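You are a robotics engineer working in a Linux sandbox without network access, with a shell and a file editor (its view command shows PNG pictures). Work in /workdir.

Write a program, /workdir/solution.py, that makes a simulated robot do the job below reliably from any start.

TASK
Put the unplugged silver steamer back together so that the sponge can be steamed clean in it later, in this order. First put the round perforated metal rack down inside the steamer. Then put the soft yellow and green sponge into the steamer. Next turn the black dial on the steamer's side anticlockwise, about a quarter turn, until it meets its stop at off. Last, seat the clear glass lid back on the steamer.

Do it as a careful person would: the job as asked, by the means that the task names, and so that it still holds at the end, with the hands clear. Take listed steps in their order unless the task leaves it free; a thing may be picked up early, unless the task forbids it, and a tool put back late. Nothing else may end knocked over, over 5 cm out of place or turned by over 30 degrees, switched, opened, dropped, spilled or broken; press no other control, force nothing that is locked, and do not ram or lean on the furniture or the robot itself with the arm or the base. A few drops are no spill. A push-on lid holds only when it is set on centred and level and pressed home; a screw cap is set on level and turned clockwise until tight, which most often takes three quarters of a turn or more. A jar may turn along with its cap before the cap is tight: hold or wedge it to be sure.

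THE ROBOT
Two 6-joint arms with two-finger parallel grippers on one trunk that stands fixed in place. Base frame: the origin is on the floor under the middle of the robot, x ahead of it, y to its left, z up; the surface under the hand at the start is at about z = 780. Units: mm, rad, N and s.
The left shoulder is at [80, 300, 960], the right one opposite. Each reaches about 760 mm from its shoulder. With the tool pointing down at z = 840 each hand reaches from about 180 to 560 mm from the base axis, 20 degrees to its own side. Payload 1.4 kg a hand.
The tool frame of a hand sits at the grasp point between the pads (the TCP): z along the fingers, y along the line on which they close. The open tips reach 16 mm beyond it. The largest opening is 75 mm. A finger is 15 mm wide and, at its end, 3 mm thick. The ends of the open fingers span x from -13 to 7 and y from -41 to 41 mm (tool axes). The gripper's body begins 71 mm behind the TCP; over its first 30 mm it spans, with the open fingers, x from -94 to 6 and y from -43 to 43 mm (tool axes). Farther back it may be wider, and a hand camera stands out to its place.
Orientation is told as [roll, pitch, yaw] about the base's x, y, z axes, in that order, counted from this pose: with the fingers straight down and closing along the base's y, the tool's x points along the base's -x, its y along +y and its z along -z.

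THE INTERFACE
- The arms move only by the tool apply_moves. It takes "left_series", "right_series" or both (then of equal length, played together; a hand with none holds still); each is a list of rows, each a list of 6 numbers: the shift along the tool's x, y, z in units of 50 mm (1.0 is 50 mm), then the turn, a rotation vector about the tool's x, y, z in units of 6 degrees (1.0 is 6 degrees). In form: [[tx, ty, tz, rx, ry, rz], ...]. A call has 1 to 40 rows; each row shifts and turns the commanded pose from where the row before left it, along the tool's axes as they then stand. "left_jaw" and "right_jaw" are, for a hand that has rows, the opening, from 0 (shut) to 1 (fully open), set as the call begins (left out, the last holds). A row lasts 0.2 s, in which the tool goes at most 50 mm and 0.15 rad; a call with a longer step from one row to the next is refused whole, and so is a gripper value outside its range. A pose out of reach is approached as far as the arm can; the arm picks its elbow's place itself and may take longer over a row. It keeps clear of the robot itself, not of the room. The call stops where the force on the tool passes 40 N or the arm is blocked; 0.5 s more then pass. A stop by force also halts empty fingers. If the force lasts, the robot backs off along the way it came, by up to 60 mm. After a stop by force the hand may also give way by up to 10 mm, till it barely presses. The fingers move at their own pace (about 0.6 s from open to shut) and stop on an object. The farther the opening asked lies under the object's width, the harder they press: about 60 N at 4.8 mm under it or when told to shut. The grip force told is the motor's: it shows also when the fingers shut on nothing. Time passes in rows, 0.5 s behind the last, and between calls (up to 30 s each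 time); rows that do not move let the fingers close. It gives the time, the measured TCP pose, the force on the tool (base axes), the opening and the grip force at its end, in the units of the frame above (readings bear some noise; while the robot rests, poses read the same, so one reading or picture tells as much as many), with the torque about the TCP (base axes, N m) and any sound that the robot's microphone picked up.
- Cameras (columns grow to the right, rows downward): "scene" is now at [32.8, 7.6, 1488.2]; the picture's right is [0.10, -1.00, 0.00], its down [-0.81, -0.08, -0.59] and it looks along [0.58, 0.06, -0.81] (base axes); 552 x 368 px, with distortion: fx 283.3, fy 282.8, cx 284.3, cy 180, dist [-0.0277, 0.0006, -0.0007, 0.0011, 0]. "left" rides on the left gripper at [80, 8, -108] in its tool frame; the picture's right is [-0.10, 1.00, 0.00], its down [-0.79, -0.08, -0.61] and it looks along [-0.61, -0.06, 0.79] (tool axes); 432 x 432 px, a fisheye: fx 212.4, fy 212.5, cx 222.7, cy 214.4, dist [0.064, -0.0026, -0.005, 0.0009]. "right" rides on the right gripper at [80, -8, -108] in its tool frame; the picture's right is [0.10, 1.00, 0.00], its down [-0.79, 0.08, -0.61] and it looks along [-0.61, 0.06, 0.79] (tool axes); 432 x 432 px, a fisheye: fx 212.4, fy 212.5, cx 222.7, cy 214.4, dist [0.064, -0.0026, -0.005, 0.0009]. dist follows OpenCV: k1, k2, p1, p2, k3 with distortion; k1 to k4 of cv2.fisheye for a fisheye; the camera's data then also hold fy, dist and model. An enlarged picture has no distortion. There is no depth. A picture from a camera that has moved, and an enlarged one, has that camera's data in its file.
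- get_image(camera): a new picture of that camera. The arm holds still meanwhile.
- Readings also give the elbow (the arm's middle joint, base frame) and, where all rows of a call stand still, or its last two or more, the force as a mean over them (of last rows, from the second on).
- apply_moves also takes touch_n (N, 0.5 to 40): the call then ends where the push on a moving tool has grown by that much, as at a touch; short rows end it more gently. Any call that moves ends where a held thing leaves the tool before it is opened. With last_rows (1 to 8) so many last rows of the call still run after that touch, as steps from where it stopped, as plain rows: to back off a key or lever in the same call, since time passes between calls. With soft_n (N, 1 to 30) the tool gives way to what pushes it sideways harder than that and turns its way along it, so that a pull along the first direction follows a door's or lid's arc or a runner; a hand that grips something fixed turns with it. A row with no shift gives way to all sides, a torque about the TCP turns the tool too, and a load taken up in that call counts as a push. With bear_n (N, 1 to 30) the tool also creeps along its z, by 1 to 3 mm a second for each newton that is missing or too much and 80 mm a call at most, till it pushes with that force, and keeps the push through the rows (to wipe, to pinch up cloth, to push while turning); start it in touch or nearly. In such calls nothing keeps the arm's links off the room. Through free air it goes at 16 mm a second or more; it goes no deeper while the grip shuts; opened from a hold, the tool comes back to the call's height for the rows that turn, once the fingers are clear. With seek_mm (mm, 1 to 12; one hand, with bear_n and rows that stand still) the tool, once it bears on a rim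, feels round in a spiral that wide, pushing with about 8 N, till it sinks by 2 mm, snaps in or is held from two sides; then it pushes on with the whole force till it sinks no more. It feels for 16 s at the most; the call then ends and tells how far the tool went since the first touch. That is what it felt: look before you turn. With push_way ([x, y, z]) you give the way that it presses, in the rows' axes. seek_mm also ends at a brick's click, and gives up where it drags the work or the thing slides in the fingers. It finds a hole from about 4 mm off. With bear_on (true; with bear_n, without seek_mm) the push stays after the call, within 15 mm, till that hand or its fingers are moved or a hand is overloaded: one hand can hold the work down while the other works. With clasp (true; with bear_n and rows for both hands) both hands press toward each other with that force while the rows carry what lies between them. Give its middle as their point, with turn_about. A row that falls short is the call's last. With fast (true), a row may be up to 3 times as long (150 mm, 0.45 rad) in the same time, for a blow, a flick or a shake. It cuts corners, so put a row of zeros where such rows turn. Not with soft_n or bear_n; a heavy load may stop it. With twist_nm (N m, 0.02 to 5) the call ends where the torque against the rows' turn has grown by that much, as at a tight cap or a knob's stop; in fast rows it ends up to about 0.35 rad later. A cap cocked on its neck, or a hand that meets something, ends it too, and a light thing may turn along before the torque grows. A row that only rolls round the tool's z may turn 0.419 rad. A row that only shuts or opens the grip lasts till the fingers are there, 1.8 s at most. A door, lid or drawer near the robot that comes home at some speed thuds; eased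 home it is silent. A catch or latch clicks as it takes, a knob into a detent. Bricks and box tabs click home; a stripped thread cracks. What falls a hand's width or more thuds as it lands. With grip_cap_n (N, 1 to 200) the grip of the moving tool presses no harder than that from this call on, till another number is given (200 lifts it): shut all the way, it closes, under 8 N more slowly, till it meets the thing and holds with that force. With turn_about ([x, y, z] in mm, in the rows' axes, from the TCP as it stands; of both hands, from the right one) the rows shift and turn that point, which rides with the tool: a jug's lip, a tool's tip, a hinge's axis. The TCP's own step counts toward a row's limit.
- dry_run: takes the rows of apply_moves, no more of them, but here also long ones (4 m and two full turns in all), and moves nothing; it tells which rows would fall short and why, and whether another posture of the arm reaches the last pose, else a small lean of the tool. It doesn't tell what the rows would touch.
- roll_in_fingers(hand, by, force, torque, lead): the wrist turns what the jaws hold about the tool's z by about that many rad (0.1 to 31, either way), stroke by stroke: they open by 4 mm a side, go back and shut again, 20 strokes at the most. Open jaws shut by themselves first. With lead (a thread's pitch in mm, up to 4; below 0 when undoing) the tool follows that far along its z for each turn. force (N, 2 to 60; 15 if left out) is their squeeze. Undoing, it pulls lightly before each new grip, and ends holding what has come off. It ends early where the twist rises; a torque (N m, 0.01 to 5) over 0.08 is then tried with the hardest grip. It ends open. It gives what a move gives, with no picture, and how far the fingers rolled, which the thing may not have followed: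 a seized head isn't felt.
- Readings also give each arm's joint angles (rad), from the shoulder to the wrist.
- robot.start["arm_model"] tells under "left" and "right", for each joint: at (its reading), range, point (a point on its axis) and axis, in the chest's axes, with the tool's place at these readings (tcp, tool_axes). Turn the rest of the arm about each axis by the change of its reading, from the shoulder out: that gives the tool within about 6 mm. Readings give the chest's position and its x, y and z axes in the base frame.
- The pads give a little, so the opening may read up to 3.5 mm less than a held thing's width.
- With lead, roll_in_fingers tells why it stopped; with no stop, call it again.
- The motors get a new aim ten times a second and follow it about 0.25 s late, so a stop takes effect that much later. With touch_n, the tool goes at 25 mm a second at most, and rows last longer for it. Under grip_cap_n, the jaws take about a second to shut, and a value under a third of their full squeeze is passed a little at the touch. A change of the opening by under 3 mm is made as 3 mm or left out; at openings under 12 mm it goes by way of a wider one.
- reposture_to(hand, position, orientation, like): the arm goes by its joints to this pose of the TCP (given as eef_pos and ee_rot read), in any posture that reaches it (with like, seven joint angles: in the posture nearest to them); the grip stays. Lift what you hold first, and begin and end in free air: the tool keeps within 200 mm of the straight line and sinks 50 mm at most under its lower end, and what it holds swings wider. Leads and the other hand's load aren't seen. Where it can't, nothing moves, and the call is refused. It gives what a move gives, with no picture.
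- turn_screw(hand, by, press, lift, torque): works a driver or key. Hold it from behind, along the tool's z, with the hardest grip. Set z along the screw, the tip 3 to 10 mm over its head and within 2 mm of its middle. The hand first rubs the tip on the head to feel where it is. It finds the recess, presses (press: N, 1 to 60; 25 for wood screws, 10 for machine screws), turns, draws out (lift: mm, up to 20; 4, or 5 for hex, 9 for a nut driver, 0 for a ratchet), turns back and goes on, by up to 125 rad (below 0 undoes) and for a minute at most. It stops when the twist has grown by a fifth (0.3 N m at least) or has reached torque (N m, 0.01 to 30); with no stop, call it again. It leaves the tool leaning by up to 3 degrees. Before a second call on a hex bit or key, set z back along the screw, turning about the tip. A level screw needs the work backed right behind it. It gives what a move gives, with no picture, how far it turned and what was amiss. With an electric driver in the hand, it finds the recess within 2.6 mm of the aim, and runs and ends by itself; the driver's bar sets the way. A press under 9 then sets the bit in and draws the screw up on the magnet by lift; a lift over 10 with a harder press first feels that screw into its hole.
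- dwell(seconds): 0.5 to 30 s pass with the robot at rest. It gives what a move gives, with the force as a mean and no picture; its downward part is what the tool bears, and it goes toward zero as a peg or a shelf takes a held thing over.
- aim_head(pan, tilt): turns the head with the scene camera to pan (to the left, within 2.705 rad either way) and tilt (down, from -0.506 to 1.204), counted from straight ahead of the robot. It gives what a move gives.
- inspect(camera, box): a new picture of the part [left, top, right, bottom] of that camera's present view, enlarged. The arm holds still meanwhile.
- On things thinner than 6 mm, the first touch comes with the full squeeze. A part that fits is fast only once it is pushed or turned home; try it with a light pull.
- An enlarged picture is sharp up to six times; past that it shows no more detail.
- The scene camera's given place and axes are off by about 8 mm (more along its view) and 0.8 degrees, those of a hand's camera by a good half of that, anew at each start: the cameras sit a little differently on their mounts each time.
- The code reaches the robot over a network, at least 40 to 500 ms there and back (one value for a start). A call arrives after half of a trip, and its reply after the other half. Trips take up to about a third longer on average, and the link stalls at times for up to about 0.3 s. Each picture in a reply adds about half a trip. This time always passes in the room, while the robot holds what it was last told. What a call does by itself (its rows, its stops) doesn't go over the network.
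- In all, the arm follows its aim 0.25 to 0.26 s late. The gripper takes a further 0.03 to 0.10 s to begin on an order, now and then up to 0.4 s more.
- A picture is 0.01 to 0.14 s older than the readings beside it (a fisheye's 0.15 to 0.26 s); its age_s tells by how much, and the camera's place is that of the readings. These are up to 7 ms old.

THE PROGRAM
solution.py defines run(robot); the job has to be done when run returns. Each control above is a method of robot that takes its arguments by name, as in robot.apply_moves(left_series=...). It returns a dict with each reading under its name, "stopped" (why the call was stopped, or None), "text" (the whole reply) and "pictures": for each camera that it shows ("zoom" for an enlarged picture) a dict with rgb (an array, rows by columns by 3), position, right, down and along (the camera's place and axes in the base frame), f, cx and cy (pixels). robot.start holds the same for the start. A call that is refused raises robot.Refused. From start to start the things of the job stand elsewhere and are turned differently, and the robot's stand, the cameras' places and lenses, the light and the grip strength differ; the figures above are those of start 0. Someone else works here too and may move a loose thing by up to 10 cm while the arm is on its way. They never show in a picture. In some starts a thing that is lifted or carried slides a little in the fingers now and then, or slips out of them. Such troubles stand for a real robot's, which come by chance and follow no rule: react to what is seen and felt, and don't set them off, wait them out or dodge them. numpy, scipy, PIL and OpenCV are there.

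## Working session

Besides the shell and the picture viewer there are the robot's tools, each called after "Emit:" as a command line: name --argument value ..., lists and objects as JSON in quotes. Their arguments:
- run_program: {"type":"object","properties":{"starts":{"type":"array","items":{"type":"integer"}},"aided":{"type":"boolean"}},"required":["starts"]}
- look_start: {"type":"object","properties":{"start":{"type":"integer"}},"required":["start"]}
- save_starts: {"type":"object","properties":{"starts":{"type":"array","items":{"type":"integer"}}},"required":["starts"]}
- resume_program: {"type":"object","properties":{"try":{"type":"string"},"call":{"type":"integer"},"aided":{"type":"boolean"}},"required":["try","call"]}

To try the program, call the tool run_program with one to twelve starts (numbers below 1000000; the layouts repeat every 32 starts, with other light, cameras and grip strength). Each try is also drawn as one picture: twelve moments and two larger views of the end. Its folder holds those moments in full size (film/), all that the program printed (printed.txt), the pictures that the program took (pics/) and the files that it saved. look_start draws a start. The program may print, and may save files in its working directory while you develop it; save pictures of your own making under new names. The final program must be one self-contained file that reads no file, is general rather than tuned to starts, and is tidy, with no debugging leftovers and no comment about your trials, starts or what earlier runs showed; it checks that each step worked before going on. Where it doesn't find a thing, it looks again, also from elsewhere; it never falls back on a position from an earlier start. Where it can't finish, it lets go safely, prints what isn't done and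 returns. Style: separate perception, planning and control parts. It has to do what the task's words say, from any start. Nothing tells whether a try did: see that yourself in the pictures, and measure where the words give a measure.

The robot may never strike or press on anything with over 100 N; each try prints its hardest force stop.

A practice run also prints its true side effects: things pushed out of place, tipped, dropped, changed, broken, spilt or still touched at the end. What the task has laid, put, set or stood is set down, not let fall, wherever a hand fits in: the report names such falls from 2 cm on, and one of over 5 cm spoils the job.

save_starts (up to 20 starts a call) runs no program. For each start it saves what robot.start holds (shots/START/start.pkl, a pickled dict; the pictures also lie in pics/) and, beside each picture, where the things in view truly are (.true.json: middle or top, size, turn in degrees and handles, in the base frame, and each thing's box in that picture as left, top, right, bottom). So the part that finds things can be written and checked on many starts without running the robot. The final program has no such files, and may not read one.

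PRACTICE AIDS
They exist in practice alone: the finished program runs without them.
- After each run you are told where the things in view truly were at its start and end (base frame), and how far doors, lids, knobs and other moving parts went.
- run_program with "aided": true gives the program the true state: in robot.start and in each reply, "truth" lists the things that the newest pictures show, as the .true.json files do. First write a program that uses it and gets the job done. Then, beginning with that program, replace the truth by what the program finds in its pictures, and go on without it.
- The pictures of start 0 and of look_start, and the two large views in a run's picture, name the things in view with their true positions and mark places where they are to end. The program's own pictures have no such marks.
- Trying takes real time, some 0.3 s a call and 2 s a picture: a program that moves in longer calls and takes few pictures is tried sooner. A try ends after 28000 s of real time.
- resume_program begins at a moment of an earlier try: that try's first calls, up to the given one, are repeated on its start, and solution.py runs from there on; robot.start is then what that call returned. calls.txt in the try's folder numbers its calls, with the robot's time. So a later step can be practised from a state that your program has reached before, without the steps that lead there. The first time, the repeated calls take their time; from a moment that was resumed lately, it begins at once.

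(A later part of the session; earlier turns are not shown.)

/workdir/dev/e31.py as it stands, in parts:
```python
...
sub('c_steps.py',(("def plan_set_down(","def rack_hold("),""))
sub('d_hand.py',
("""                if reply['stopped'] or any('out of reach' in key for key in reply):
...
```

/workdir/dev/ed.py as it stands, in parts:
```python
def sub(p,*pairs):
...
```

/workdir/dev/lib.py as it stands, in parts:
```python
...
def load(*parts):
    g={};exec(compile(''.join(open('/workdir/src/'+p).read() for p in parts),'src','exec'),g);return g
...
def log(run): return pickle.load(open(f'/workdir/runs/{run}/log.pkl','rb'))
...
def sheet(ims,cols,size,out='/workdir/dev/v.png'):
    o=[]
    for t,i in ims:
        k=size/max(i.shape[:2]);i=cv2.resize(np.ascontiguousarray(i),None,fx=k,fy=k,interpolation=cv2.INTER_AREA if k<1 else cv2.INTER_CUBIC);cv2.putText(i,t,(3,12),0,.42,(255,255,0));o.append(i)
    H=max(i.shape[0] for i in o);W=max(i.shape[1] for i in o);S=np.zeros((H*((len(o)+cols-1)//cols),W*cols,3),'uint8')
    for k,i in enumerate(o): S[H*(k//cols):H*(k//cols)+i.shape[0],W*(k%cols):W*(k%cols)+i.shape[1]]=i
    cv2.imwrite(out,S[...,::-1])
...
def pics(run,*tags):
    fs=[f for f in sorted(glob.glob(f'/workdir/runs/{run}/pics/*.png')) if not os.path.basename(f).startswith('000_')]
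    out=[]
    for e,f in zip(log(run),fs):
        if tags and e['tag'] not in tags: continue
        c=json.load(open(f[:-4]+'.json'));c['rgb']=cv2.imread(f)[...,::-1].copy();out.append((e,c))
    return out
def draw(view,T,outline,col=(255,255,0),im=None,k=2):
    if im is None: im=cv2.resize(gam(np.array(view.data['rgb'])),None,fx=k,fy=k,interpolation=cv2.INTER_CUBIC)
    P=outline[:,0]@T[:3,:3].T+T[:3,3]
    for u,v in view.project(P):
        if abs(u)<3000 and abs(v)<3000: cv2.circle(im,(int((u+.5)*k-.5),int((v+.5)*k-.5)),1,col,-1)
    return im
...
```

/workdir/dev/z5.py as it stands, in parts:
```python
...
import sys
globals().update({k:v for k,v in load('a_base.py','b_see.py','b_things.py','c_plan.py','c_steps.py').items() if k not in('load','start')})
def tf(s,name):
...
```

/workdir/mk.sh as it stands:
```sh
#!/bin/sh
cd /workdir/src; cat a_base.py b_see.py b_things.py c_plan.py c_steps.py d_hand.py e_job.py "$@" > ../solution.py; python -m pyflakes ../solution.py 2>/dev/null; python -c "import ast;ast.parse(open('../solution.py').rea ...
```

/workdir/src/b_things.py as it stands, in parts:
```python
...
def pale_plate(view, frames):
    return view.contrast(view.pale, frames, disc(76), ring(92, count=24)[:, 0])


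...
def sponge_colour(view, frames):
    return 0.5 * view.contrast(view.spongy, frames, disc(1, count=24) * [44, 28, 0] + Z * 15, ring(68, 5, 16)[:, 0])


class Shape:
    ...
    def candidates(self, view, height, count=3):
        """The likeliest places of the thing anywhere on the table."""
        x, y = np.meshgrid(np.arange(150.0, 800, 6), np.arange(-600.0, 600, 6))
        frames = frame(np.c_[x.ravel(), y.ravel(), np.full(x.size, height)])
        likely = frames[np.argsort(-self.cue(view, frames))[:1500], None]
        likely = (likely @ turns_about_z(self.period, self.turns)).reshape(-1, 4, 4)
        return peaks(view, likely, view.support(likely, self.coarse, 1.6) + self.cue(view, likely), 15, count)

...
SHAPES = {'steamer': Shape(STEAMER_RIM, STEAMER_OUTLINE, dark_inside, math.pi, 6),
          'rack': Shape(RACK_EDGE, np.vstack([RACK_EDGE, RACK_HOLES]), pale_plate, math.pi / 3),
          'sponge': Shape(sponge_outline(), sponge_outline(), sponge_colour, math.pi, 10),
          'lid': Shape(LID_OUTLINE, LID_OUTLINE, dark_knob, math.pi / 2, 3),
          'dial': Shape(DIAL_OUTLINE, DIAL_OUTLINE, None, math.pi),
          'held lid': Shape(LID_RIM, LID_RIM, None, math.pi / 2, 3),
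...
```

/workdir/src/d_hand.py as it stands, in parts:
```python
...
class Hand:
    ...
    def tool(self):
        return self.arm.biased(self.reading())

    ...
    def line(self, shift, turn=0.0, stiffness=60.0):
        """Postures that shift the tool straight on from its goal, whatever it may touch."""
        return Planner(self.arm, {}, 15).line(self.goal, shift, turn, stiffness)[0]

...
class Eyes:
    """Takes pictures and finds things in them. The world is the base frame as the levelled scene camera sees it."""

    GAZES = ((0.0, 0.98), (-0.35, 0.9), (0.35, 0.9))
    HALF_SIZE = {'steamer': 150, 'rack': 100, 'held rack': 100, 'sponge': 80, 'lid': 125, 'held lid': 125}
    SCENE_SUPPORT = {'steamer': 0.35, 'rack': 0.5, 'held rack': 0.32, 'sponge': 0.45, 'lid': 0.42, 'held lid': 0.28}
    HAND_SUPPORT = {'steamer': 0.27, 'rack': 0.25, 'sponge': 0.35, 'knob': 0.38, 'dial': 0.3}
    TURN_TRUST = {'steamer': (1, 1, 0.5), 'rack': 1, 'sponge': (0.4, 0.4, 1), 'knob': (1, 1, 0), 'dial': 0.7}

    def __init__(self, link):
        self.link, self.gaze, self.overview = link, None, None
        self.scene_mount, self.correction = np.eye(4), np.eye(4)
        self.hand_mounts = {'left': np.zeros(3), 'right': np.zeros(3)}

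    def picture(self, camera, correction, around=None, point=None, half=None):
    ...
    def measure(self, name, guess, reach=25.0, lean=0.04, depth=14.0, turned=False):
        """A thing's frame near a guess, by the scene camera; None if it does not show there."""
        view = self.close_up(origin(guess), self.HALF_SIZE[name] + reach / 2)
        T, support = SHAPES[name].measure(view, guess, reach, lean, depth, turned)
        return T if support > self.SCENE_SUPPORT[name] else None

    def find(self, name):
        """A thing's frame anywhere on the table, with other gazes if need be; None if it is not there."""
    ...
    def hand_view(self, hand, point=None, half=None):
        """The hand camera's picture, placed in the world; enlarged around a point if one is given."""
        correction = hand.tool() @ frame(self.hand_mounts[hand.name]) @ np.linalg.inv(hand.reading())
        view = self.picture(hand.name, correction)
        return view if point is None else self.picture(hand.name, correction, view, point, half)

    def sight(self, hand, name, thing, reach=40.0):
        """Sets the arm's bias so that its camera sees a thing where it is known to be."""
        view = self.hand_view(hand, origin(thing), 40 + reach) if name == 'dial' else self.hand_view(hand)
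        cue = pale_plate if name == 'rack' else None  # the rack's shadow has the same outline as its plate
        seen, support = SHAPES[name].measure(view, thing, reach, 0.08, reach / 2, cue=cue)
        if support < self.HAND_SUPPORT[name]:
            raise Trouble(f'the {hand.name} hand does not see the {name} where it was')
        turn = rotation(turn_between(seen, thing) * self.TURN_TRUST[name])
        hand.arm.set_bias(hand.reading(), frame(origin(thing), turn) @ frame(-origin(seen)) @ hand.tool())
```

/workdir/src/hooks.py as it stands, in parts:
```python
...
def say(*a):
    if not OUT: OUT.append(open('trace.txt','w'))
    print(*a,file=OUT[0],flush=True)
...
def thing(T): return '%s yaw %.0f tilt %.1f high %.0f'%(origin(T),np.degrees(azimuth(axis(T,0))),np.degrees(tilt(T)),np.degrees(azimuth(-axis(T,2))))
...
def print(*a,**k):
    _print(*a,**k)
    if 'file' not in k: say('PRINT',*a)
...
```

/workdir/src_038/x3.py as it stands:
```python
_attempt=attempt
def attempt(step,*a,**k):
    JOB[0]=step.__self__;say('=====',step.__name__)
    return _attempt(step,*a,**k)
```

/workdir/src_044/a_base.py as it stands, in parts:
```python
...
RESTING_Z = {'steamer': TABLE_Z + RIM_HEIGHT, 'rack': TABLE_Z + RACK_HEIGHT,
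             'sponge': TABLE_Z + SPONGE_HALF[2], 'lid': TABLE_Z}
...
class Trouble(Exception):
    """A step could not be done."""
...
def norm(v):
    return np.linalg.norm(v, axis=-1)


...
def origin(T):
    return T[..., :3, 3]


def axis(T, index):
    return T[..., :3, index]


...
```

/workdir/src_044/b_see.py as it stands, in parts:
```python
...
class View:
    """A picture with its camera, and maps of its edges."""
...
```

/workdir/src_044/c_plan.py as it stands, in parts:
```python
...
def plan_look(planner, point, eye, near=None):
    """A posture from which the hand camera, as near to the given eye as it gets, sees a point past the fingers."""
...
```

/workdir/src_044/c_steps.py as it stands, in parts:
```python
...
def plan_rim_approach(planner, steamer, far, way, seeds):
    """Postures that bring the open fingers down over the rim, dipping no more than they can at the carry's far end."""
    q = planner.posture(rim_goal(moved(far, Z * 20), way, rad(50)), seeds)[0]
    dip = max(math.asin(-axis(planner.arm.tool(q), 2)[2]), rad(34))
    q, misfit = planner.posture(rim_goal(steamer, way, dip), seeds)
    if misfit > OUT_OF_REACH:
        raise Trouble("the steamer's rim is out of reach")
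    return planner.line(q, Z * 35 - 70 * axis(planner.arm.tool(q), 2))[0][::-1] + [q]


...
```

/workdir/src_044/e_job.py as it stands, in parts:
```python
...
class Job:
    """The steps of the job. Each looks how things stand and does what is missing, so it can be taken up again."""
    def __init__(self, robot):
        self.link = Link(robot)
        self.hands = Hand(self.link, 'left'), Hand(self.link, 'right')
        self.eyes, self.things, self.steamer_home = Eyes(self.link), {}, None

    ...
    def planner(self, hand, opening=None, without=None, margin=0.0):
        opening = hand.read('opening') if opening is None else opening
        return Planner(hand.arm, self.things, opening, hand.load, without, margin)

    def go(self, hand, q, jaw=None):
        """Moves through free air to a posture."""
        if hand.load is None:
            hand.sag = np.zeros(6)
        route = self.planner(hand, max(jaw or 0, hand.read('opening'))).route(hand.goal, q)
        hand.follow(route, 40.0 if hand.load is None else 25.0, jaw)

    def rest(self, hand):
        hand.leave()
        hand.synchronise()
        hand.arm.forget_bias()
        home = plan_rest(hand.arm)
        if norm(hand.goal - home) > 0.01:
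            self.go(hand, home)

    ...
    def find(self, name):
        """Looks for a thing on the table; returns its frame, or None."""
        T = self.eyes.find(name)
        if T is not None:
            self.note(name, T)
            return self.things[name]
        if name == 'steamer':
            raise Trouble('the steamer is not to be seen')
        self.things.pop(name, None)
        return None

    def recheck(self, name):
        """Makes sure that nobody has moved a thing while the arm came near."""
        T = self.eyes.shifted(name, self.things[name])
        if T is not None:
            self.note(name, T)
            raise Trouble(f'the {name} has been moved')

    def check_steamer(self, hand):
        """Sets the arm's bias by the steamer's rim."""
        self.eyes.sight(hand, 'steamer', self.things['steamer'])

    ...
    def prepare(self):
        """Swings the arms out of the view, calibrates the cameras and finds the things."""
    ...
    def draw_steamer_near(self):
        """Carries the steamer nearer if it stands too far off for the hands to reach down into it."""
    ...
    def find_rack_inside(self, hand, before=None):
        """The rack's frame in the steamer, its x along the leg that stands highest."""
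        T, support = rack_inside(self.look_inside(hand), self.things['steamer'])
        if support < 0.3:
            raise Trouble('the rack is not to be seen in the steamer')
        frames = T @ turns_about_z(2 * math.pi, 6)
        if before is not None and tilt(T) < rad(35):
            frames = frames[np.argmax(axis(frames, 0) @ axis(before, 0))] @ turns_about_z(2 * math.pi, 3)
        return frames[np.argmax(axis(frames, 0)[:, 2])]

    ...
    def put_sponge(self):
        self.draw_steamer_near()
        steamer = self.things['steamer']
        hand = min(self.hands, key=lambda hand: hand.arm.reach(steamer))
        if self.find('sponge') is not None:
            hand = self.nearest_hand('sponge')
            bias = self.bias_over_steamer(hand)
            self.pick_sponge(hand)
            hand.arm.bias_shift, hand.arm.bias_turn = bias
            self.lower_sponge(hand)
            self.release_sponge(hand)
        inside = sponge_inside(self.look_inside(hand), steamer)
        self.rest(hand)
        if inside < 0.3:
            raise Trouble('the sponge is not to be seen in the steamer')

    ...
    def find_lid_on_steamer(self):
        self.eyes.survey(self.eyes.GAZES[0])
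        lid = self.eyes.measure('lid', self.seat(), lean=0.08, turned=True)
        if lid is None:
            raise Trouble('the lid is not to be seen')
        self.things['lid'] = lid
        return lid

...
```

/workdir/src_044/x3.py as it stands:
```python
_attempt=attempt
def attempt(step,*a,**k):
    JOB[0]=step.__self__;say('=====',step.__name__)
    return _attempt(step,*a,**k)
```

View /workdir/dev/v.png

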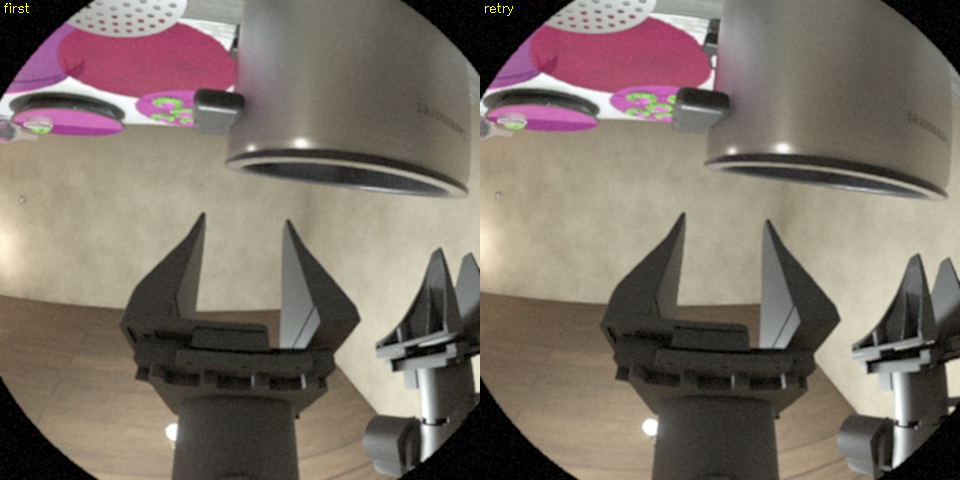

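```bash
cd /workdir/dev; cat > e1.py <<'E'
from ed import sub
sub('d_hand.py',
("        cue = pale_plate if name == 'rack' else None  # the rack's shadow has the same outline as its plate\n"
 "        seen, support = SHAPES[name].measure(view, thing, reach, 0.08, reach / 2, cue=cue)\n",
 "        seen, support = SHAPES[name].measure(view, thing, reach, 0.08, reach / 2, cue=likely)\n"),
("""        \"\"\"Sets the arm's bias so that its camera sees a thing where it is known to be.\"\"\"
""","""        \"\"\"Sets the arm's bias so that its camera sees a thing where it is known to be.\"\"\"
        def likely(view, frames):  # no bias is very large; the rack's shadow has the rack's outline, but is dark
            return (name == 'rack') * pale_plate(view, frames) - np.maximum(norm(origin(frames - thing)) - 35, 0) / 40

"""))
sub('c_steps.py',("planner.line(q, Z * 35 - 70 * axis(planner.arm.tool(q), 2))","planner.line(q, Z * 50 - 100 * axis(planner.arm.tool(q), 2))"))
E
python e1.py; cat > q4.py <<'E'
from lib import *
import collections
g=load('a_base.py','b_see.py','b_things.py');globals().update(g)
n=collections.Counter()
for r in sorted(sum((glob.glob('/workdir/runs/%s_start*/log.pkl'%a) for a in sys.argv[1:]),[])):
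    run=r.split('/')[-2]
    for e,c in pics(run):
        if 'fits' not in e or not e['tag'].startswith('sight'): continue
        name,guess,T,q,a,k=e['fits'][0]
        if norm(origin(T-guess))<17: continue
        v=View(c);v.camera=e['camera']
        def likely(view,frames): return (name == 'rack') * pale_plate(view, frames) - np.maximum(norm(origin(frames - guess)) - 35, 0) / 40
        T2,q2=SHAPES[name].measure(v,guess,*a,cue=likely);n[name]+=1
        if norm(origin(T2-T))>1.5 or abs(q2-q)>.04: print(run,e['n'],e['tag'],name,round(q,2),round(q2,2),origin(T2-T).round(),origin(T2-guess).round(),flush=True)
print(n)
E
(OMP_NUM_THREADS=1 python q4.py 044 030 032 033 034 > q4a.txt &  OMP_NUM_THREADS=1 python q4.py 037 035 031 > q4b.txt; wait); cat q4a.txt q4b.txt; sed -n 1,60p z5.py | head -50
```

```text
030_start33 91 sight<check_steamer<look_inside steamer 0.44 0.53 [ 1. -0.  0.] [-4. 16. -6.]
030_start66 20 sight<check_steamer<grasp_rim steamer 0.58 0.64 [-0. -0.  0.] [17.  3. 12.]
030_start66 111 sight<check_steamer<look_inside steamer 0.48 0.57 [ 0. -1.  0.] [17. -8. 11.]
030_start66 257 sight<check_steamer<grasp_rim steamer 0.58 0.61 [-2.  1.  1.] [20. -5.  8.]
030_start66 259 sight<check_steamer<grasp_rim steamer 0.59 0.65 [-0. -0.  0.] [17.  5. 11.]
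030_start87 18 sight<check_steamer<grasp_rim steamer 0.5 0.59 [-1.  1.  0.] [ 5. -8. 34.]
030_start87 119 sight<check_steamer<look_inside steamer 0.44 0.53 [-0. -0.  0.] [ -5. -18.  21.]
030_start87 206 sight<check_steamer<grasp_rim steamer 0.54 0.59 [ 0. -0. -0.] [  1. -13.  32.]
044_start107 52 sight<stand_off_rack<pick_rack rack 0.43 0.41 [31. 12. 52.] [ 8. 10. -0.]
Counter({'steamer': 53, 'knob': 33, 'rack': 9, 'dial': 8, 'sponge': 7})
031_start39 78 sight<check_steamer<bias_over_steamer steamer 0.56 0.62 [ 0.  0. -0.] [ -1. -18.  -5.]
031_start44 20 sight<check_steamer<grasp_rim steamer 0.58 0.62 [-0.  0.  0.] [  5. -16.  -8.]
031_start50 92 sight<check_steamer<look_inside steamer 0.47 0.57 [0. 0. 0.] [15. 11. -3.]
031_start50 113 sight<check_steamer<bias_over_steamer steamer 0.58 0.63 [ 0. -0. -0.] [16. -7. -4.]
031_start50 150 sight<check_steamer<grasp_rim steamer 0.57 0.61 [ 0. -0. -0.] [ 13.   7. -10.]
031_start50 152 sight<check_steamer<grasp_rim steamer 0.62 0.67 [ 0.  0. -0.] [ 15.  -4. -10.]
031_start54 18 sight<check_steamer<grasp_rim steamer 0.58 0.64 [-0.  0.  0.] [  8. -23.  12.]
031_start54 20 sight<check_steamer<grasp_rim steamer 0.65 0.7 [-0.  0.  0.] [  8. -13.   8.]
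031_start54 83 sight<check_steamer<look_inside steamer 0.54 0.58 [ 0. -0.  0.] [  1. -20.  12.]
031_start54 88 sight<check_steamer<look_inside steamer 0.49 0.58 [ 0.  0. -0.] [ -1. -17.   4.]
031_start54 137 sight<check_steamer<grasp_rim steamer 0.59 0.67 [-1.  0.  0.] [  8. -23.  12.]
031_start54 139 sight<check_steamer<grasp_rim steamer 0.64 0.7 [-1. -0.  0.] [  8. -14.   8.]
031_start60 55 sight<check_steamer<look_inside steamer 0.47 0.57 [0. 1. 0.] [-5. 12. 12.]
031_start66 18 sight<check_steamer<grasp_rim steamer 0.58 0.62 [ 0. -0. -0.] [23. -9.  6.]
031_start66 20 sight<check_steamer<grasp_rim steamer 0.57 0.62 [-0. -0.  0.] [18.  3. 12.]
031_start66 82 sight<check_steamer<look_inside steamer 0.47 0.59 [ 0. -1.  0.] [18. -8. 11.]
031_start66 99 sight<check_steamer<look_inside steamer 0.5 0.61 [-0.  1.  0.] [17. 14. 10.]
031_start66 153 sight<check_steamer<grasp_rim steamer 0.6 0.66 [-0. -0.  0.] [18.  4. 11.]
Counter({'steamer': 52, 'rack': 14, 'dial': 14, 'knob': 11, 'sponge': 7})
from lib import *
import sys
globals().update({k:v for k,v in load('a_base.py','b_see.py','b_things.py','c_plan.py','c_steps.py').items() if k not in('load','start')})
def tf(s,name):
    t=truth(s,name);c=np.array(t['centre'],float)
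    if name=='sponge':
        k=np.array(t['corners'])[:,:2];e=k[1]-k[0];f=k[2]-k[1];yaw=azimuth(e if norm(e)>norm(f) else f)
    else: yaw=rad(t['yaw']+{'steamer':-90,'rack':17.2,'lid':0}[name])
    return frame([c[0],c[1],RESTING_Z[name]],rotation(Z*yaw))
def one(s):
    T={n:tf(s,n) for n in('steamer','rack','sponge','lid')};T['dial']=T['steamer']@DIAL;st=start(s);A=[Arm(st,n) for n in('left','right')];o=[]
    W=dict(T)
    if max(a.reach(T['steamer']) for a in A)>DEEP_REACH: W['steamer']=plan_steamer_place(A,T);W['dial']=W['steamer']@DIAL
    P=Planner(A[1],W,40,None,'rack');r,hold,q=plan_rack_grasp(P,T['rack']);o.append(P.posture(pinch_goal(r,hold),q)[1]);o.append(np.degrees(np.arcsin(-axis(A[1].tool(q),2)[2])))
    S={'steamer':W['steamer']}
    o.append(plan_rack_entry(Planner(A[1],S,3,('rack',hold)))[1])
    o.append(min(plan_sponge_entry(Planner(A[1],S,68,('sponge',sponge_hold(rad(d)))))[1] for d in(70,82,94)))
    o.append(plan_rack_press(Planner(A[0],S,0),moved(W['steamer'],-Z*125)@spin(-azimuth(axis(W['steamer'],0))+rad(60))@frame(axes=rotation(-Y*.7)))[1])
    D={k:T[k] for k in('steamer','lid','dial')}
    o.append(min(plan_dial(Planner(a,D,27,None,'dial'),T['dial'],0.0)[2] for a in A))
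    return o
if __name__=='__main__':
    Arm.LIMB_RADII=[float(sys.argv[1])]*2+[52]*6
    for s in range(32): print(s,np.array(one(s)).round().astype(int),flush=True)
```

```bash
cd /workdir; ./mk.sh hooks.py x3.py
```

```text
(no output)
```

Emit:
run_program --starts '[125]' --aided true

```text
start 125: the program ran to its end; ended at 541 s after 291 calls; force stops 0; side effects: none; picture: runs/046_start125/film.png
truly, at the start (base frame, mm): steaming rack middle [689.0, -141.0, 810.0], turned 169.0 degrees; food steamer middle [653.0, 100.0, 900.0], turned -90.0 degrees; sponge middle [484.0, -241.0, 796.0]; food steamer heat dial middle [538.0, 100.0, 832.0], turned to 120.0 degrees (shut 210.0, open 0.0); food steamer lid middle [424.0, 396.0, 811.0], turned -60.0 degrees; net mat middle [797.0, -442.0, 782.0], its own corners [[948.0, -580.0, 783.0], [951.0, -307.0, 781.0], [662.0, -289.0, 781.0], [643.0, -577.0, 782.0]], 100% lying open
truly, at the end (base frame, mm): steaming rack middle [689.0, -141.0, 810.0], turned 169.0 degrees; food steamer middle [630.0, 87.0, 900.0], turned -89.0 degrees; sponge middle [484.0, -241.0, 796.0]; food steamer heat dial middle [515.0, 85.0, 832.0], turned to 120.0 degrees (shut 210.0, open 0.0); food steamer lid middle [424.0, 396.0, 811.0], turned -60.0 degrees
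truly, parts that move: food steamer heat dial turns from 210 (shut) to 0 (open) degrees: 120 at the start, 120 to 120 on the way, 120 at the end
put_rack: the rack is not to be seen in the steamer
put_rack: the rack is not to be seen in the steamer
put_rack: the rack is not to be seen in the steamer
put_rack: the rack is not to be seen in the steamer
put_rack: the rack is not to be seen in the steamer
put_rack: the rack is not to be seen in the steamer
put_rack: the rack is not to be seen in the steamer
put_rack: the rack is not to be seen in the steamer
put_rack: the rack is not to be seen in the steamer
clear_away: a move fell short: stopped in row 8 (right hand): the arm was blocked; the commanded pose is now the measured one
Not done: put the rack in, put the sponge in, put the steamer back, turn the dial off, seat the lid.
```

```bash
cd /workdir; sh dev/tr.sh 046 125 prepare | grep fit; sh dev/tr.sh 046 125 put_rack | grep 'fit rack\|fit steamer measure' | head -14; grep -n "blocked" -B4 -A3 runs/046_start125/trace.txt | sed 's/  */ /g' | cut -c1-150; cd dev; cat > q1.py <<'E'
from lib import *
g=load('a_base.py','b_see.py','b_things.py')
ims=[]
for e,c in pics('046_start125'):
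    if 'fits' in e and e['fits'][0][0]=='rack' and len(ims)<6:
        v=g['View'](c);v.camera=e['camera']
        name,guess,T,q,a,k=e['fits'][0]
        im=draw(v,guess,g['RACK_EDGE'],(255,0,0));im=draw(v,T,g['RACK_EDGE'],(0,255,0),im)
        ims.append((f"{e['n']} {q:.2f}",im))
sheet(ims,3,420)
E
python q1.py
```

```text
 9 fit rack measure<find 0.97 [685.4 -123.1 840.9] yaw 7 tilt 0.1 high 164 off [-5. -3. 1.] [0. 0. 7.]
 12 fit sponge measure<find 0.72 [480.8 -223.8 799.6] yaw 8 tilt 1.0 high 76 off [-5. 4. 4.] [1. -0. 8.]
 14 fit lid measure<find 0.60 [415.3 409.7 778.2] yaw 29 tilt 0.4 high 68 off [1. 2. -2.] [0. -0. -1.]
 16 fit steamer measure<find 0.70 [648.7 117.4 1021.4] yaw 1 tilt 0.5 high 105 off [1. -3. 1.] [0. 0. 1.]
 50 fit steamer measure<find 0.68 [505.8 13.5 1022.3] yaw -0 tilt 0.9 high 87 off [-4. 2. 2.] [1. -1. 90.]
 52 fit rack measure<find 0.36 [691.5 -124.8 836.8] yaw 7 tilt 0.5 high 71 off [2. 1. -3.] [0. -0. 7.]
 53 fit rack measure<find 0.06 [660.7 -206.3 833.6] yaw -1 tilt 3.0 high -59 off [-11. -20. -6.] [-3. -2. -1.]
 54 fit rack measure<find 0.06 [680. 413. 814.7] yaw -5 tilt 3.0 high -171 off [-10. 11. -25.] [-1. 3. -5.]
 57 fit rack measure<find 0.45 [695.1 -124.7 835. ] yaw 7 tilt 0.4 high 44 off [5. 1. -5.] [0. -0. 7.]
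 58 fit rack measure<find 0.11 [670.1 -146.7 823.4] yaw 0 tilt 2.3 high 166 off [-8. 27. -17.] [1. 2. 0.]
 59 fit rack measure<find 0.07 [369.1 -198.5 839.4] yaw -9 tilt 1.6 high 54 off [3. -0. -1.] [1. -1. -9.]
 62 fit rack measure<find 0.30 [686.3 -126.6 839.3] yaw 7 tilt 0.5 high -62 off [2. -1. -1.] [-0. -0. 7.]
 63 fit rack measure<find 0.05 [673.7 412.7 815.9] yaw -22 tilt 1.9 high -112 off [-16. 11. -24.] [-2. 0. -22.]
 64 fit rack measure<find 0.08 [799.6 397.8 839.4] yaw 6 tilt 3.4 high -158 off [38. -4. -1.] [-1. 3. 6.]
 72 fit steamer measure<find 0.68 [505.9 13.5 1022.1] yaw 180 tilt 0.9 high 87 off [-4. 1. 2.] [1. 1. -90.]
 74 fit rack measure<find 0.37 [690.9 -124.6 837. ] yaw 7 tilt 0.2 high 37 off [1. 1. -3.] [0. -0. 7.]
 75 fit rack measure<find 0.08 [780.9 378. 861.5] yaw 9 tilt 1.9 high 119 off [13. -24. 22.] [2. 1. 9.]
277- 278 l both [ 589 192 1012][ 9 47 -2] lag [15 3 11] 4 V 6.3 err 64 Fz -5 op 15.1
278- 278 r both [ 625 -2 1011][10 33 1] lag [15 5 10] 5 V 5.7 err 69 Fz -8 op 15.3
279- TRUE steamer c [630.0, 87.0, 900.0] y -89.0 t 0
280- TRUE dial c [515.0, 85.0, 832.0] n 120.0
281: !! 279 stopped in row 8 (right hand): the arm was blocked; the commanded pose is now the measured one [('stopped in row 8 (right hand)', 'the arm
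282- 279 l both [ 607 203 1009][ 9 47 -3] lag [0 0 0] 0 V 6.2 err 0 Fz 0 op 15.3
283- 279 r both [ 646 9 1010][10 31 2] lag [0 0 0] 0 V 5.5 err 0 Fz 1 op 15.3
284- 280 l both [ 607 203 1008][ 9 46 -4] lag [ 0 0 -14] 2 V 6.2 err 19 Fz 3 op 15.1
--
290- 284 r jaw let_go<release_rim [ 647 10 1008][10 30 2] op 52.4
291- 285 r leave<release_rim [ 589 0 1077][10 31 2] lag [-2 -1 3] 0.3 sag [0 0 0 0 0 0] F [2 1 0] op 52.4
292- 287 l go<rest [ 234 628 1009][62 60 0] lag [-1 -1 1] 0.2 sag [0 0 0 0 0 0] F [2 3 2] op 52.1
293- 289 r go<rest [ 234 -626 1009][-62 60 0] lag [0 0 1] 0.3 sag [0 0 0 0 0 0] F [ 2 -4 0] op 52.4
294:PRINT clear_away: a move fell short: stopped in row 8 (right hand): the arm was blocked; the commanded pose is now the measured one
295- 291 fit steamer measure<find 0.70 [ 626.5 104.1 1021.4] yaw 2 tilt 0.5 high 100 off [-4. 2. 1.] [0. 0. 2.]
296-PRINT Not done: put the rack in, put the sponge in, put the steamer back, turn the dial off, seat the lid.
```

View /workdir/dev/v.png

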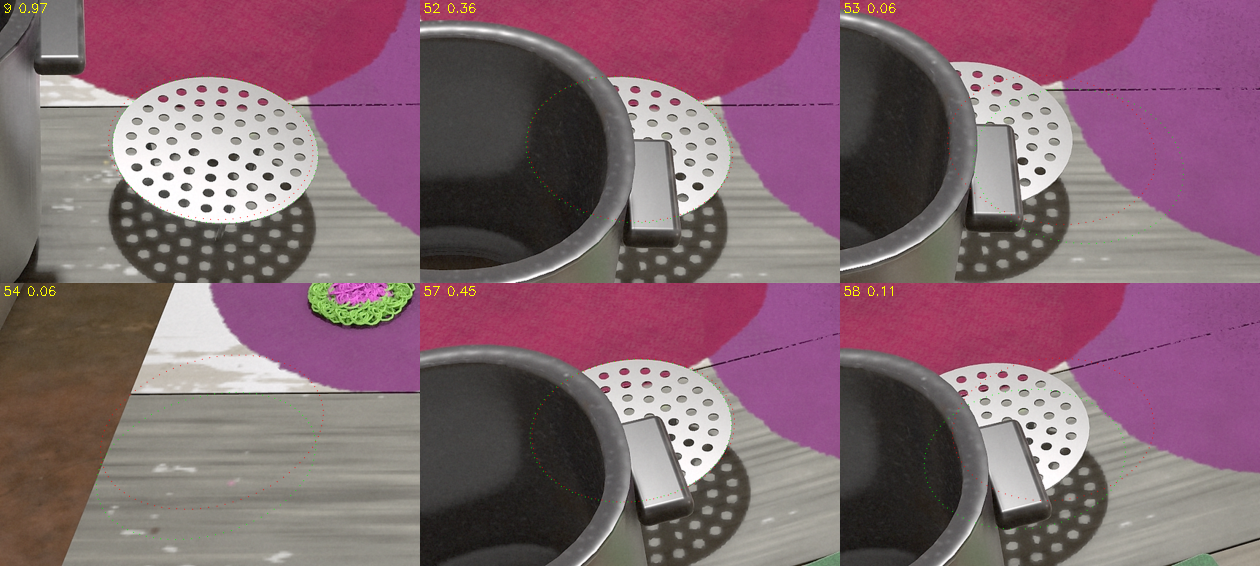

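```bash
cd /workdir/dev; cat > q6.py <<'E'
from lib import *
import collections
S=collections.defaultdict(list)
for r in sorted(glob.glob('/workdir/runs/0[34]*_start*/log.pkl')):
    run=r.split('/')[-2]
    if run<'034': continue
    try: L=log(run)
    except Exception as ex: continue
    tr={}
    for e in L:
        tr.update(e['truth'])
        if e['tag'].startswith(('measure<find<','measure<shifted')) and 'fits' in e:
            name,guess,T,q,a,k=e['fits'][0]
            if name not in tr: continue
            c=np.array(tr[name]['centre'],float);ontable=c[2]<{'rack':815,'sponge':800,'lid':815,'steamer':905}[name]
            d=np.linalg.norm(c[:2]-T[:2,3])
            S[name,e['tag'].split('<')[1],'true' if d<25 and ontable else 'false'].append((round(q,2),run[1:3]+'/'+run[9:],e['n'],round(d)))
for k,v in sorted(S.items()):
    v.sort(reverse=k[2]=='false');print(k,len(v),v[:5])
E
python q6.py
```

```text
('lid', 'find', 'false') 342 [(0.17, '38/94', 52, 215), (0.16, '38/94', 51, 222), (0.15, '38/94', 162, 199), (0.15, '38/83', 52, 197), (0.15, '38/78', 100, 214)]
('lid', 'find', 'true') 135 [(0.57, '37/89', 14, 7), (0.58, '37/89', 132, 7), (0.6, '34/59', 231, 4), (0.6, '34/65', 14, 8), (0.6, '35/84', 14, 14)]
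('lid', 'shifted', 'false') 5 [(0.36, '38/44', 167, 12), (0.36, '38/44', 69, 12), (0.34, '38/78', 68, 5), (0.34, '35/76', 242, 12), (0.31, '38/78', 164, 6)]
('lid', 'shifted', 'true') 10 [(0.27, '35/79', 225, 14), (0.27, '37/93', 241, 15), (0.28, '35/84', 211, 23), (0.29, '36/44', 19, 11), (0.3, '38/44', 23, 12)]
('rack', 'find', 'false') 125 [(0.98, '34/39', 9, 32), (0.11, '46/125', 151, 621), (0.1, '46/125', 167, 72), (0.09, '46/125', 213, 71), (0.09, '46/125', 178, 551)]
('rack', 'find', 'true') 155 [(0.11, '46/125', 58, 20), (0.11, '46/125', 126, 17), (0.11, '46/125', 172, 19), (0.12, '46/125', 104, 22), (0.29, '46/125', 130, 14)]
('rack', 'shifted', 'false') 1 [(0.08, '35/82', 62, 121)]
('sponge', 'find', 'true') 122 [(0.69, '34/59', 122, 2), (0.69, '44/108', 102, 9), (0.7, '35/79', 12, 9), (0.7, '35/79', 101, 9), (0.7, '37/91', 104, 4)]
('steamer', 'find', 'false') 27 [(0.19, '37/94', 577, 152), (0.19, '37/94', 566, 462), (0.18, '37/94', 581, 465), (0.18, '37/94', 551, 463), (0.17, '37/94', 571, 482)]
('steamer', 'find', 'true') 386 [(0.51, '34/39', 127, 17), (0.52, '34/71', 104, 4), (0.53, '34/39', 16, 17), (0.53, '34/39', 67, 17), (0.53, '34/39', 100, 17)]
('steamer', 'shifted', 'false') 12 [(0.24, '40/104', 148, 68), (0.23, '34/71', 143, 86), (0.22, '37/89', 149, 45), (0.21, '44/107', 319, 75), (0.2, '37/77', 153, 103)]
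```

```bash
cd /workdir/dev; cat > e1.py <<'E'
from ed import sub
sub('d_hand.py',("'steamer': 0.35, 'rack': 0.5,","'steamer': 0.35, 'rack': 0.22,"),
("""    def sight(self, hand, name, thing, reach=40.0):
""","""    def spot(self, hand, name):
        \"\"\"A thing's frame anywhere on the table, by a hand camera; None if it is not in view.\"\"\"
        for guess in SHAPES[name].candidates(self.hand_view(hand), RESTING_Z[name]):
            view = self.hand_view(hand, origin(guess), self.HALF_SIZE[name] + 20)
            T, support = SHAPES[name].measure(view, guess, 30.0, 0.08, 25.0, turned=True)
            if support > self.HAND_SUPPORT[name]:
                return T
        return None

    def sight(self, hand, name, thing, reach=40.0):
"""),
("'sponge': 0.35, 'knob': 0.38,","'sponge': 0.35, 'lid': 0.3, 'knob': 0.38,"))
sub('e_job.py',
("self.eyes, self.things, self.steamer_home = Eyes(self.link), {}, None","self.eyes, self.things, self.missing, self.steamer_home = Eyes(self.link), {}, set(), None"),
("""        T = self.eyes.find(name)
        if T is not None:
""","""        T = self.eyes.find(name)
        if T is None and name in self.missing:
            T = self.look_round_steamer(name)
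        if T is not None:
"""),
("""    def recheck(self, name):
""","""    def lost(self, name):
        \"\"\"The trouble of a thing that shows neither on the table nor in the steamer; the hands will look for it too.\"\"\"
        self.missing.add(name)
        return Trouble(f'the {name} is not to be seen')

    def look_round_steamer(self, name):
        \"\"\"Looks with the hand cameras at the table beside and behind the steamer; returns a thing's frame, or None.\"\"\"
        rim = origin(self.things['steamer'])
        for hand in self.hands:
            point, eye = rim + [70, 130 * hand.arm.side, -180], rim + [-10, 170 * hand.arm.side, 190]
            self.go(hand, plan_look(self.planner(hand, 0, margin=25.0), point, eye), jaw=0)
            with contextlib.suppress(Trouble):
                self.check_steamer(hand)
            T = self.eyes.spot(hand, name)
            self.rest(hand)
            if T is not None:
                return T
        return None

    def recheck(self, name):
"""),
("raise Trouble('the rack is not to be seen in the steamer')","raise self.lost('rack')"),
("raise Trouble('the sponge is not to be seen in the steamer')","raise self.lost('sponge')"),
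("raise Trouble('the lid is not to be seen')","raise self.lost('lid')"))
E
python e1.py; cd ..; cat > src/x10.py <<'E'
def run(robot):
    job=Job(robot);JOB[0]=job;job.prepare();job.draw_steamer_near()
    for name in('rack','sponge','lid'):
        say('=====',name);S=job.eyes.find(name);T=job.look_round_steamer(name)
        print(name,'scene',None if S is None else thing(S),'| hand',None if T is None else thing(T))
E
./mk.sh hooks.py x10.py
```

```text
(no output)
```

Emit:
run_program --starts '[125,121,115]' --aided true

```text
start 125: the program ran to its end; ended at 200 s after 84 calls; force stops 0; side effects: steamer was pushed out of place; picture: runs/047_start125/film.png
truly, at the start (base frame, mm): steaming rack middle [689.0, -141.0, 810.0], turned 169.0 degrees; food steamer middle [653.0, 100.0, 900.0], turned -90.0 degrees; sponge middle [484.0, -241.0, 796.0]; food steamer heat dial middle [538.0, 100.0, 832.0], turned to 120.0 degrees (shut 210.0, open 0.0); food steamer lid middle [424.0, 396.0, 811.0], turned -60.0 degrees; net mat middle [797.0, -442.0, 782.0], its own corners [[948.0, -580.0, 783.0], [951.0, -307.0, 781.0], [662.0, -289.0, 781.0], [643.0, -577.0, 782.0]], 100% lying open
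truly, at the end (base frame, mm): steaming rack middle [689.0, -141.0, 810.0], turned 169.0 degrees; food steamer middle [510.0, -5.0, 900.0], turned -91.0 degrees; sponge middle [484.0, -241.0, 796.0]; food steamer heat dial middle [395.0, -3.0, 832.0], turned to 120.0 degrees (shut 210.0, open 0.0); food steamer lid middle [424.0, 396.0, 811.0], turned -60.0 degrees
truly, parts that move: food steamer heat dial turns from 210 (shut) to 0 (open) degrees: 120 at the start, 120 to 120 on the way, 120 at the end
rack scene [ 694.9 -126.   832.5] yaw 8 tilt 0.8 high -14 | hand [ 684.1 -130.8  856.1] yaw 9 tilt 2.2 high -89
sponge scene [ 481.2 -224.1  799.1] yaw 8 tilt 1.1 high 70 | hand [ 502.6 -486.8  800.5] yaw 1 tilt 1.9 high 62
lid scene [415.2 409.6 777.9] yaw 29 tilt 0.4 high 68 | hand [403.5 423.2 805.1] yaw 30 tilt 2.1 high 119

start 121: the program ran to its end; ended at 101 s after 52 calls; force stops 0; side effects: none; picture: runs/047_start121/film.png
truly, at the start (base frame, mm): steaming rack middle [527.0, -284.0, 810.0], turned 59.0 degrees; food steamer middle [503.0, 0.0, 900.0], turned -90.0 degrees; sponge middle [304.0, -359.0, 796.0]; food steamer heat dial middle [388.0, 0.0, 832.0], turned to 120.0 degrees (shut 210.0, open 0.0); food steamer lid middle [260.0, 238.0, 811.0], turned 84.0 degrees; net mat middle [647.0, -542.0, 782.0], its own corners [[798.0, -680.0, 783.0], [801.0, -407.0, 781.0], [512.0, -389.0, 781.0], [493.0, -677.0, 782.0]], 100% lying open; raw flower cracker middle [778.0, 220.0, 786.0]; raw flower cracker middle [759.0, 128.0, 786.0]; food steamer cord middle [715.0, 27.0, 793.0]; net mat middle [713.0, -600.0, 784.0], its own corners [[866.0, -735.0, 783.0], [848.0, -448.0, 782.0], [574.0, -452.0, 782.0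], [566.0, -738.0, 785.0]], 100% lying open; net mat middle [723.0, -630.0, 782.0], its own corners [[865.0, -776.0, 782.0], [856.0, -474.0, 782.0], [594.0, -471.0, 781.0], [590.0, -785.0, 782.0]], 100% lying open
truly, at the end (base frame, mm): steaming rack middle [527.0, -284.0, 810.0], turned 59.0 degrees; food steamer middle [503.0, 0.0, 900.0], turned -90.0 degrees; sponge middle [304.0, -359.0, 796.0]; food steamer heat dial middle [388.0, 0.0, 832.0], turned to 120.0 degrees (shut 210.0, open 0.0); food steamer lid middle [260.0, 238.0, 811.0], turned 84.0 degrees
truly, parts that move: food steamer heat dial turns from 210 (shut) to 0 (open) degrees: 120 at the start, 120 to 120 on the way, 120 at the end
rack scene [ 531.2 -283.   840.3] yaw 15 tilt 0.1 high 165 | hand [ 531.7 -285.5  845.8] yaw 16 tilt 0.9 high -156
sponge scene [ 307.3 -355.7  792.9] yaw -91 tilt 0.8 high -130 | hand [385.8 106.1 793.3] yaw -91 tilt 6.7 high 177
lid scene [270.3 241.6 779.8] yaw -6 tilt 0.4 high 157 | hand [270.7 230.3 770.1] yaw -6 tilt 1.3 high -111

start 115: the program crashed; ended at 82 s after 40 calls; force stops 0; side effects: none; picture: runs/047_start115/film.png
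truly, at the start (base frame, mm): steaming rack middle [645.0, -337.0, 810.0], turned 6.0 degrees; food steamer middle [589.0, -69.0, 900.0], turned -75.0 degrees; sponge middle [474.0, -373.0, 796.0]; food steamer heat dial middle [477.0, -98.0, 832.0], turned to 120.0 degrees (shut 210.0, open 0.0); food steamer lid middle [398.0, 248.0, 811.0], turned -142.0 degrees
truly, at the end (base frame, mm): steaming rack middle [645.0, -337.0, 810.0], turned 6.0 degrees; food steamer middle [583.0, -68.0, 900.0], turned -78.0 degrees; sponge middle [474.0, -373.0, 796.0]; food steamer heat dial middle [470.0, -91.0, 832.0], turned to 120.0 degrees (shut 210.0, open 0.0); food steamer lid middle [398.0, 248.0, 811.0], turned -142.0 degrees
truly, parts that move: food steamer heat dial turns from 210 (shut) to 0 (open) degrees: 120 at the start, 120 to 120 on the way, 120 at the end
Traceback (most recent call last):
  File "solution.py", line 1983, in run
    job=Job(robot);JOB[0]=job;job.prepare();job.draw_steamer_near()
                                            ~~~~~~~~~~~~~~~~~~~~~^^
  File "solution.py", line 1421, in draw_steamer_near
    self.carry_steamer(target)
    ~~~~~~~~~~~~~~~~~~^^^^^^^^
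  File "solution.py", line 1483, in carry_steamer
    self.bear_steamer()
    ~~~~~~~~~~~~~~~~~^^
  File "solution.py", line 1500, in bear_steamer
    self.shift_both(0 * Z)
    ~~~~~~~~~~~~~~~^^^^^^^
  File "solution.py", line 1945, in shift_both
    try: _both(job,*a,**k)
         ~~~~~^^^^^^^^^^^^
  File "solution.py", line 1441, in shift_both
    self.link.play({hand: hand.rows_along(path, pace) for hand, path in paths.items()})
    ~~~~~~~~~~~~~~^^^^^^^^^^^^^^^^^^^^^^^^^^^^^^^^^^^^^^^^^^^^^^^^^^^^^^^^^^^^^^^^^^^^^
  File "solution.py", line 973, in play
    raise (Blocked if 'blocked' in reason else Trouble)(f'a move fell short: {reason}')
<run_path>.Blocked: a move fell short: stopped in row 4 (left hand): the arm was blocked; the commanded pose is now the measured one
```

```bash
cd /workdir/dev; cat > q1.py <<'E'
from lib import *
g=load('a_base.py','b_see.py','b_things.py')
ims=[]
for run in('047_start125','047_start121'):
  for e,c in pics(run):
    if 'fits' in e and e['fits'][0][0] in('sponge','lid','rack'):
        v=g['View'](c);v.camera=e['camera']
        name,guess,T,q,a,k=e['fits'][0];S=g['SHAPES'][name]
        print(run,e['n'],e['tag'],name,T[:3,3].round(),'q %.2f cue %.2f'%(q,S.cue(v,T[None])[0]))
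        if name=='sponge' and 'spot' in e['tag']: ims.append((f"{e['n']} {q:.2f}",draw(v,T,S.fine,(255,0,0),k=1)))
sheet(ims,5,240)
E
python q1.py
```

```text
047_start125 9 measure<find<prepare rack [ 685. -123.  841.] q 0.97 cue 0.34
047_start125 12 measure<find<find sponge [ 481. -224.  799.] q 0.71 cue 0.23
047_start125 14 measure<find<find lid [415. 409. 778.] q 0.60 cue 0.19
047_start125 52 measure<find<run rack [ 695. -126.  833.] q 0.35 cue 0.17
047_start125 57 spot<look_round_steamer<run rack [ 738. -578.  841.] q 0.09 cue 0.09
047_start125 59 spot<look_round_steamer<run rack [417. 394. 863.] q 0.22 cue -0.01
047_start125 61 spot<look_round_steamer<run rack [361. 571. 845.] q 0.06 cue -0.04
047_start125 67 spot<look_round_steamer<run rack [ 684. -131.  856.] q 0.98 cue 0.40
047_start125 70 measure<find<run sponge [ 481. -224.  799.] q 0.72 cue 0.23
047_start125 75 spot<look_round_steamer<run sponge [ 503. -487.  801.] q 0.50 cue 0.02
047_start125 78 measure<find<run lid [415. 410. 778.] q 0.60 cue 0.19
047_start125 83 spot<look_round_steamer<run lid [403. 423. 805.] q 0.67 cue 0.20
047_start121 9 measure<find<prepare rack [ 541. -286.  827.] q 0.98 cue 0.29
047_start121 12 measure<find<find sponge [ 307. -355.  794.] q 0.74 cue 0.26
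047_start121 14 measure<find<find lid [270. 242. 780.] q 0.60 cue 0.12
047_start121 18 measure<find<run rack [ 531. -283.  840.] q 0.98 cue 0.29
047_start121 23 spot<look_round_steamer<run rack [669.  33. 838.] q 0.11 cue 0.12
047_start121 25 spot<look_round_steamer<run rack [351. 332. 837.] q 0.10 cue 0.12
047_start121 27 spot<look_round_steamer<run rack [709. 326. 852.] q 0.08 cue 0.09
047_start121 33 spot<look_round_steamer<run rack [ 532. -286.  846.] q 0.95 cue 0.25
047_start121 36 measure<find<run sponge [ 307. -356.  793.] q 0.73 cue 0.26
047_start121 41 spot<look_round_steamer<run sponge [780. 135. 780.] q 0.33 cue 0.01
047_start121 43 spot<look_round_steamer<run sponge [386. 106. 793.] q 0.53 cue 0.07
047_start121 46 measure<find<run lid [270. 242. 780.] q 0.60 cue 0.12
047_start121 51 spot<look_round_steamer<run lid [271. 230. 770.] q 0.55 cue 0.10
```

View /workdir/dev/v.png

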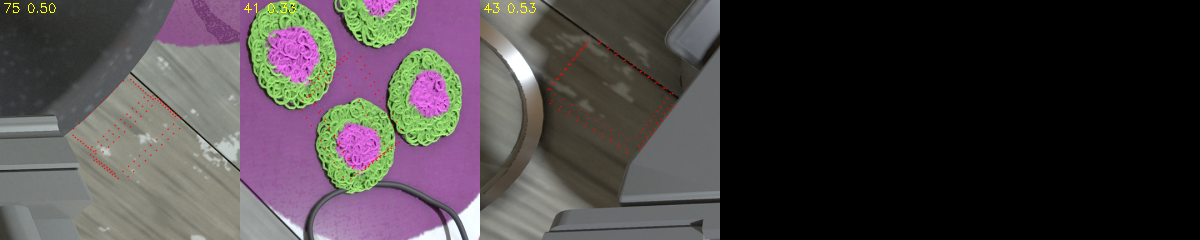

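```bash
cd /workdir/dev; cat > q7.py <<'E'
from lib import *
import collections
g=load('a_base.py','b_see.py','b_things.py');globals().update(g)
S=collections.defaultdict(list)
for r in sorted(glob.glob('/workdir/runs/0[34]*_start*/log.pkl')):
    run=r.split('/')[-2]
    if run<'034' or run[:3] in('045','047'): continue
    try: L=log(run)
    except Exception: continue
    fs=[f for f in sorted(glob.glob(f'/workdir/runs/{run}/pics/*.png')) if not os.path.basename(f).startswith('000_')]
    for e,f in zip(L,fs):
        if 'fits' not in e or e['fits'][0][0]!='sponge': continue
        c=json.load(open(f[:-4]+'.json'));c['rgb']=cv2.imread(f)[...,::-1].copy()
        name,guess,T,q,a,k=e['fits'][0]
        v=View(c);v.camera=e['camera']
        S[e['tag'],a[0]].append((round(float(sponge_colour(v,T[None])[0]),2),round(q,2),run,e['n']))
for k,v in S.items(): v.sort();print(k,len(v),v[len(v)//2][0],v[:4])
E
python q7.py
```

```text
('measure<find<find', 25.0) 122 0.25 [(0.21, 0.71, '038_start83', 12), (0.21, 0.72, '036_start83', 12), (0.21, 0.85, '035_start81', 12), (0.22, 0.73, '034_start51', 12)]
('sight<pick_sponge<put_sponge', 40.0) 52 0.34 [(0.28, 0.68, '034_start70', 72), (0.28, 0.69, '040_start96', 109), (0.29, 0.62, '034_start59', 127), (0.29, 0.65, '044_start108', 107)]
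('sight<pick_sponge<put_sponge', 15.0) 52 0.32 [(0.26, 0.67, '040_start96', 112), (0.27, 0.5, '035_start79', 108), (0.27, 0.55, '034_start64', 108), (0.27, 0.57, '034_start59', 129)]
('lower_sponge<put_sponge<attempt', 15.0) 52 0.3 [(0.23, 0.46, '035_start80', 138), (0.23, 0.53, '044_start91', 139), (0.24, 0.48, '044_start105', 120), (0.24, 0.49, '034_start65', 95)]
```

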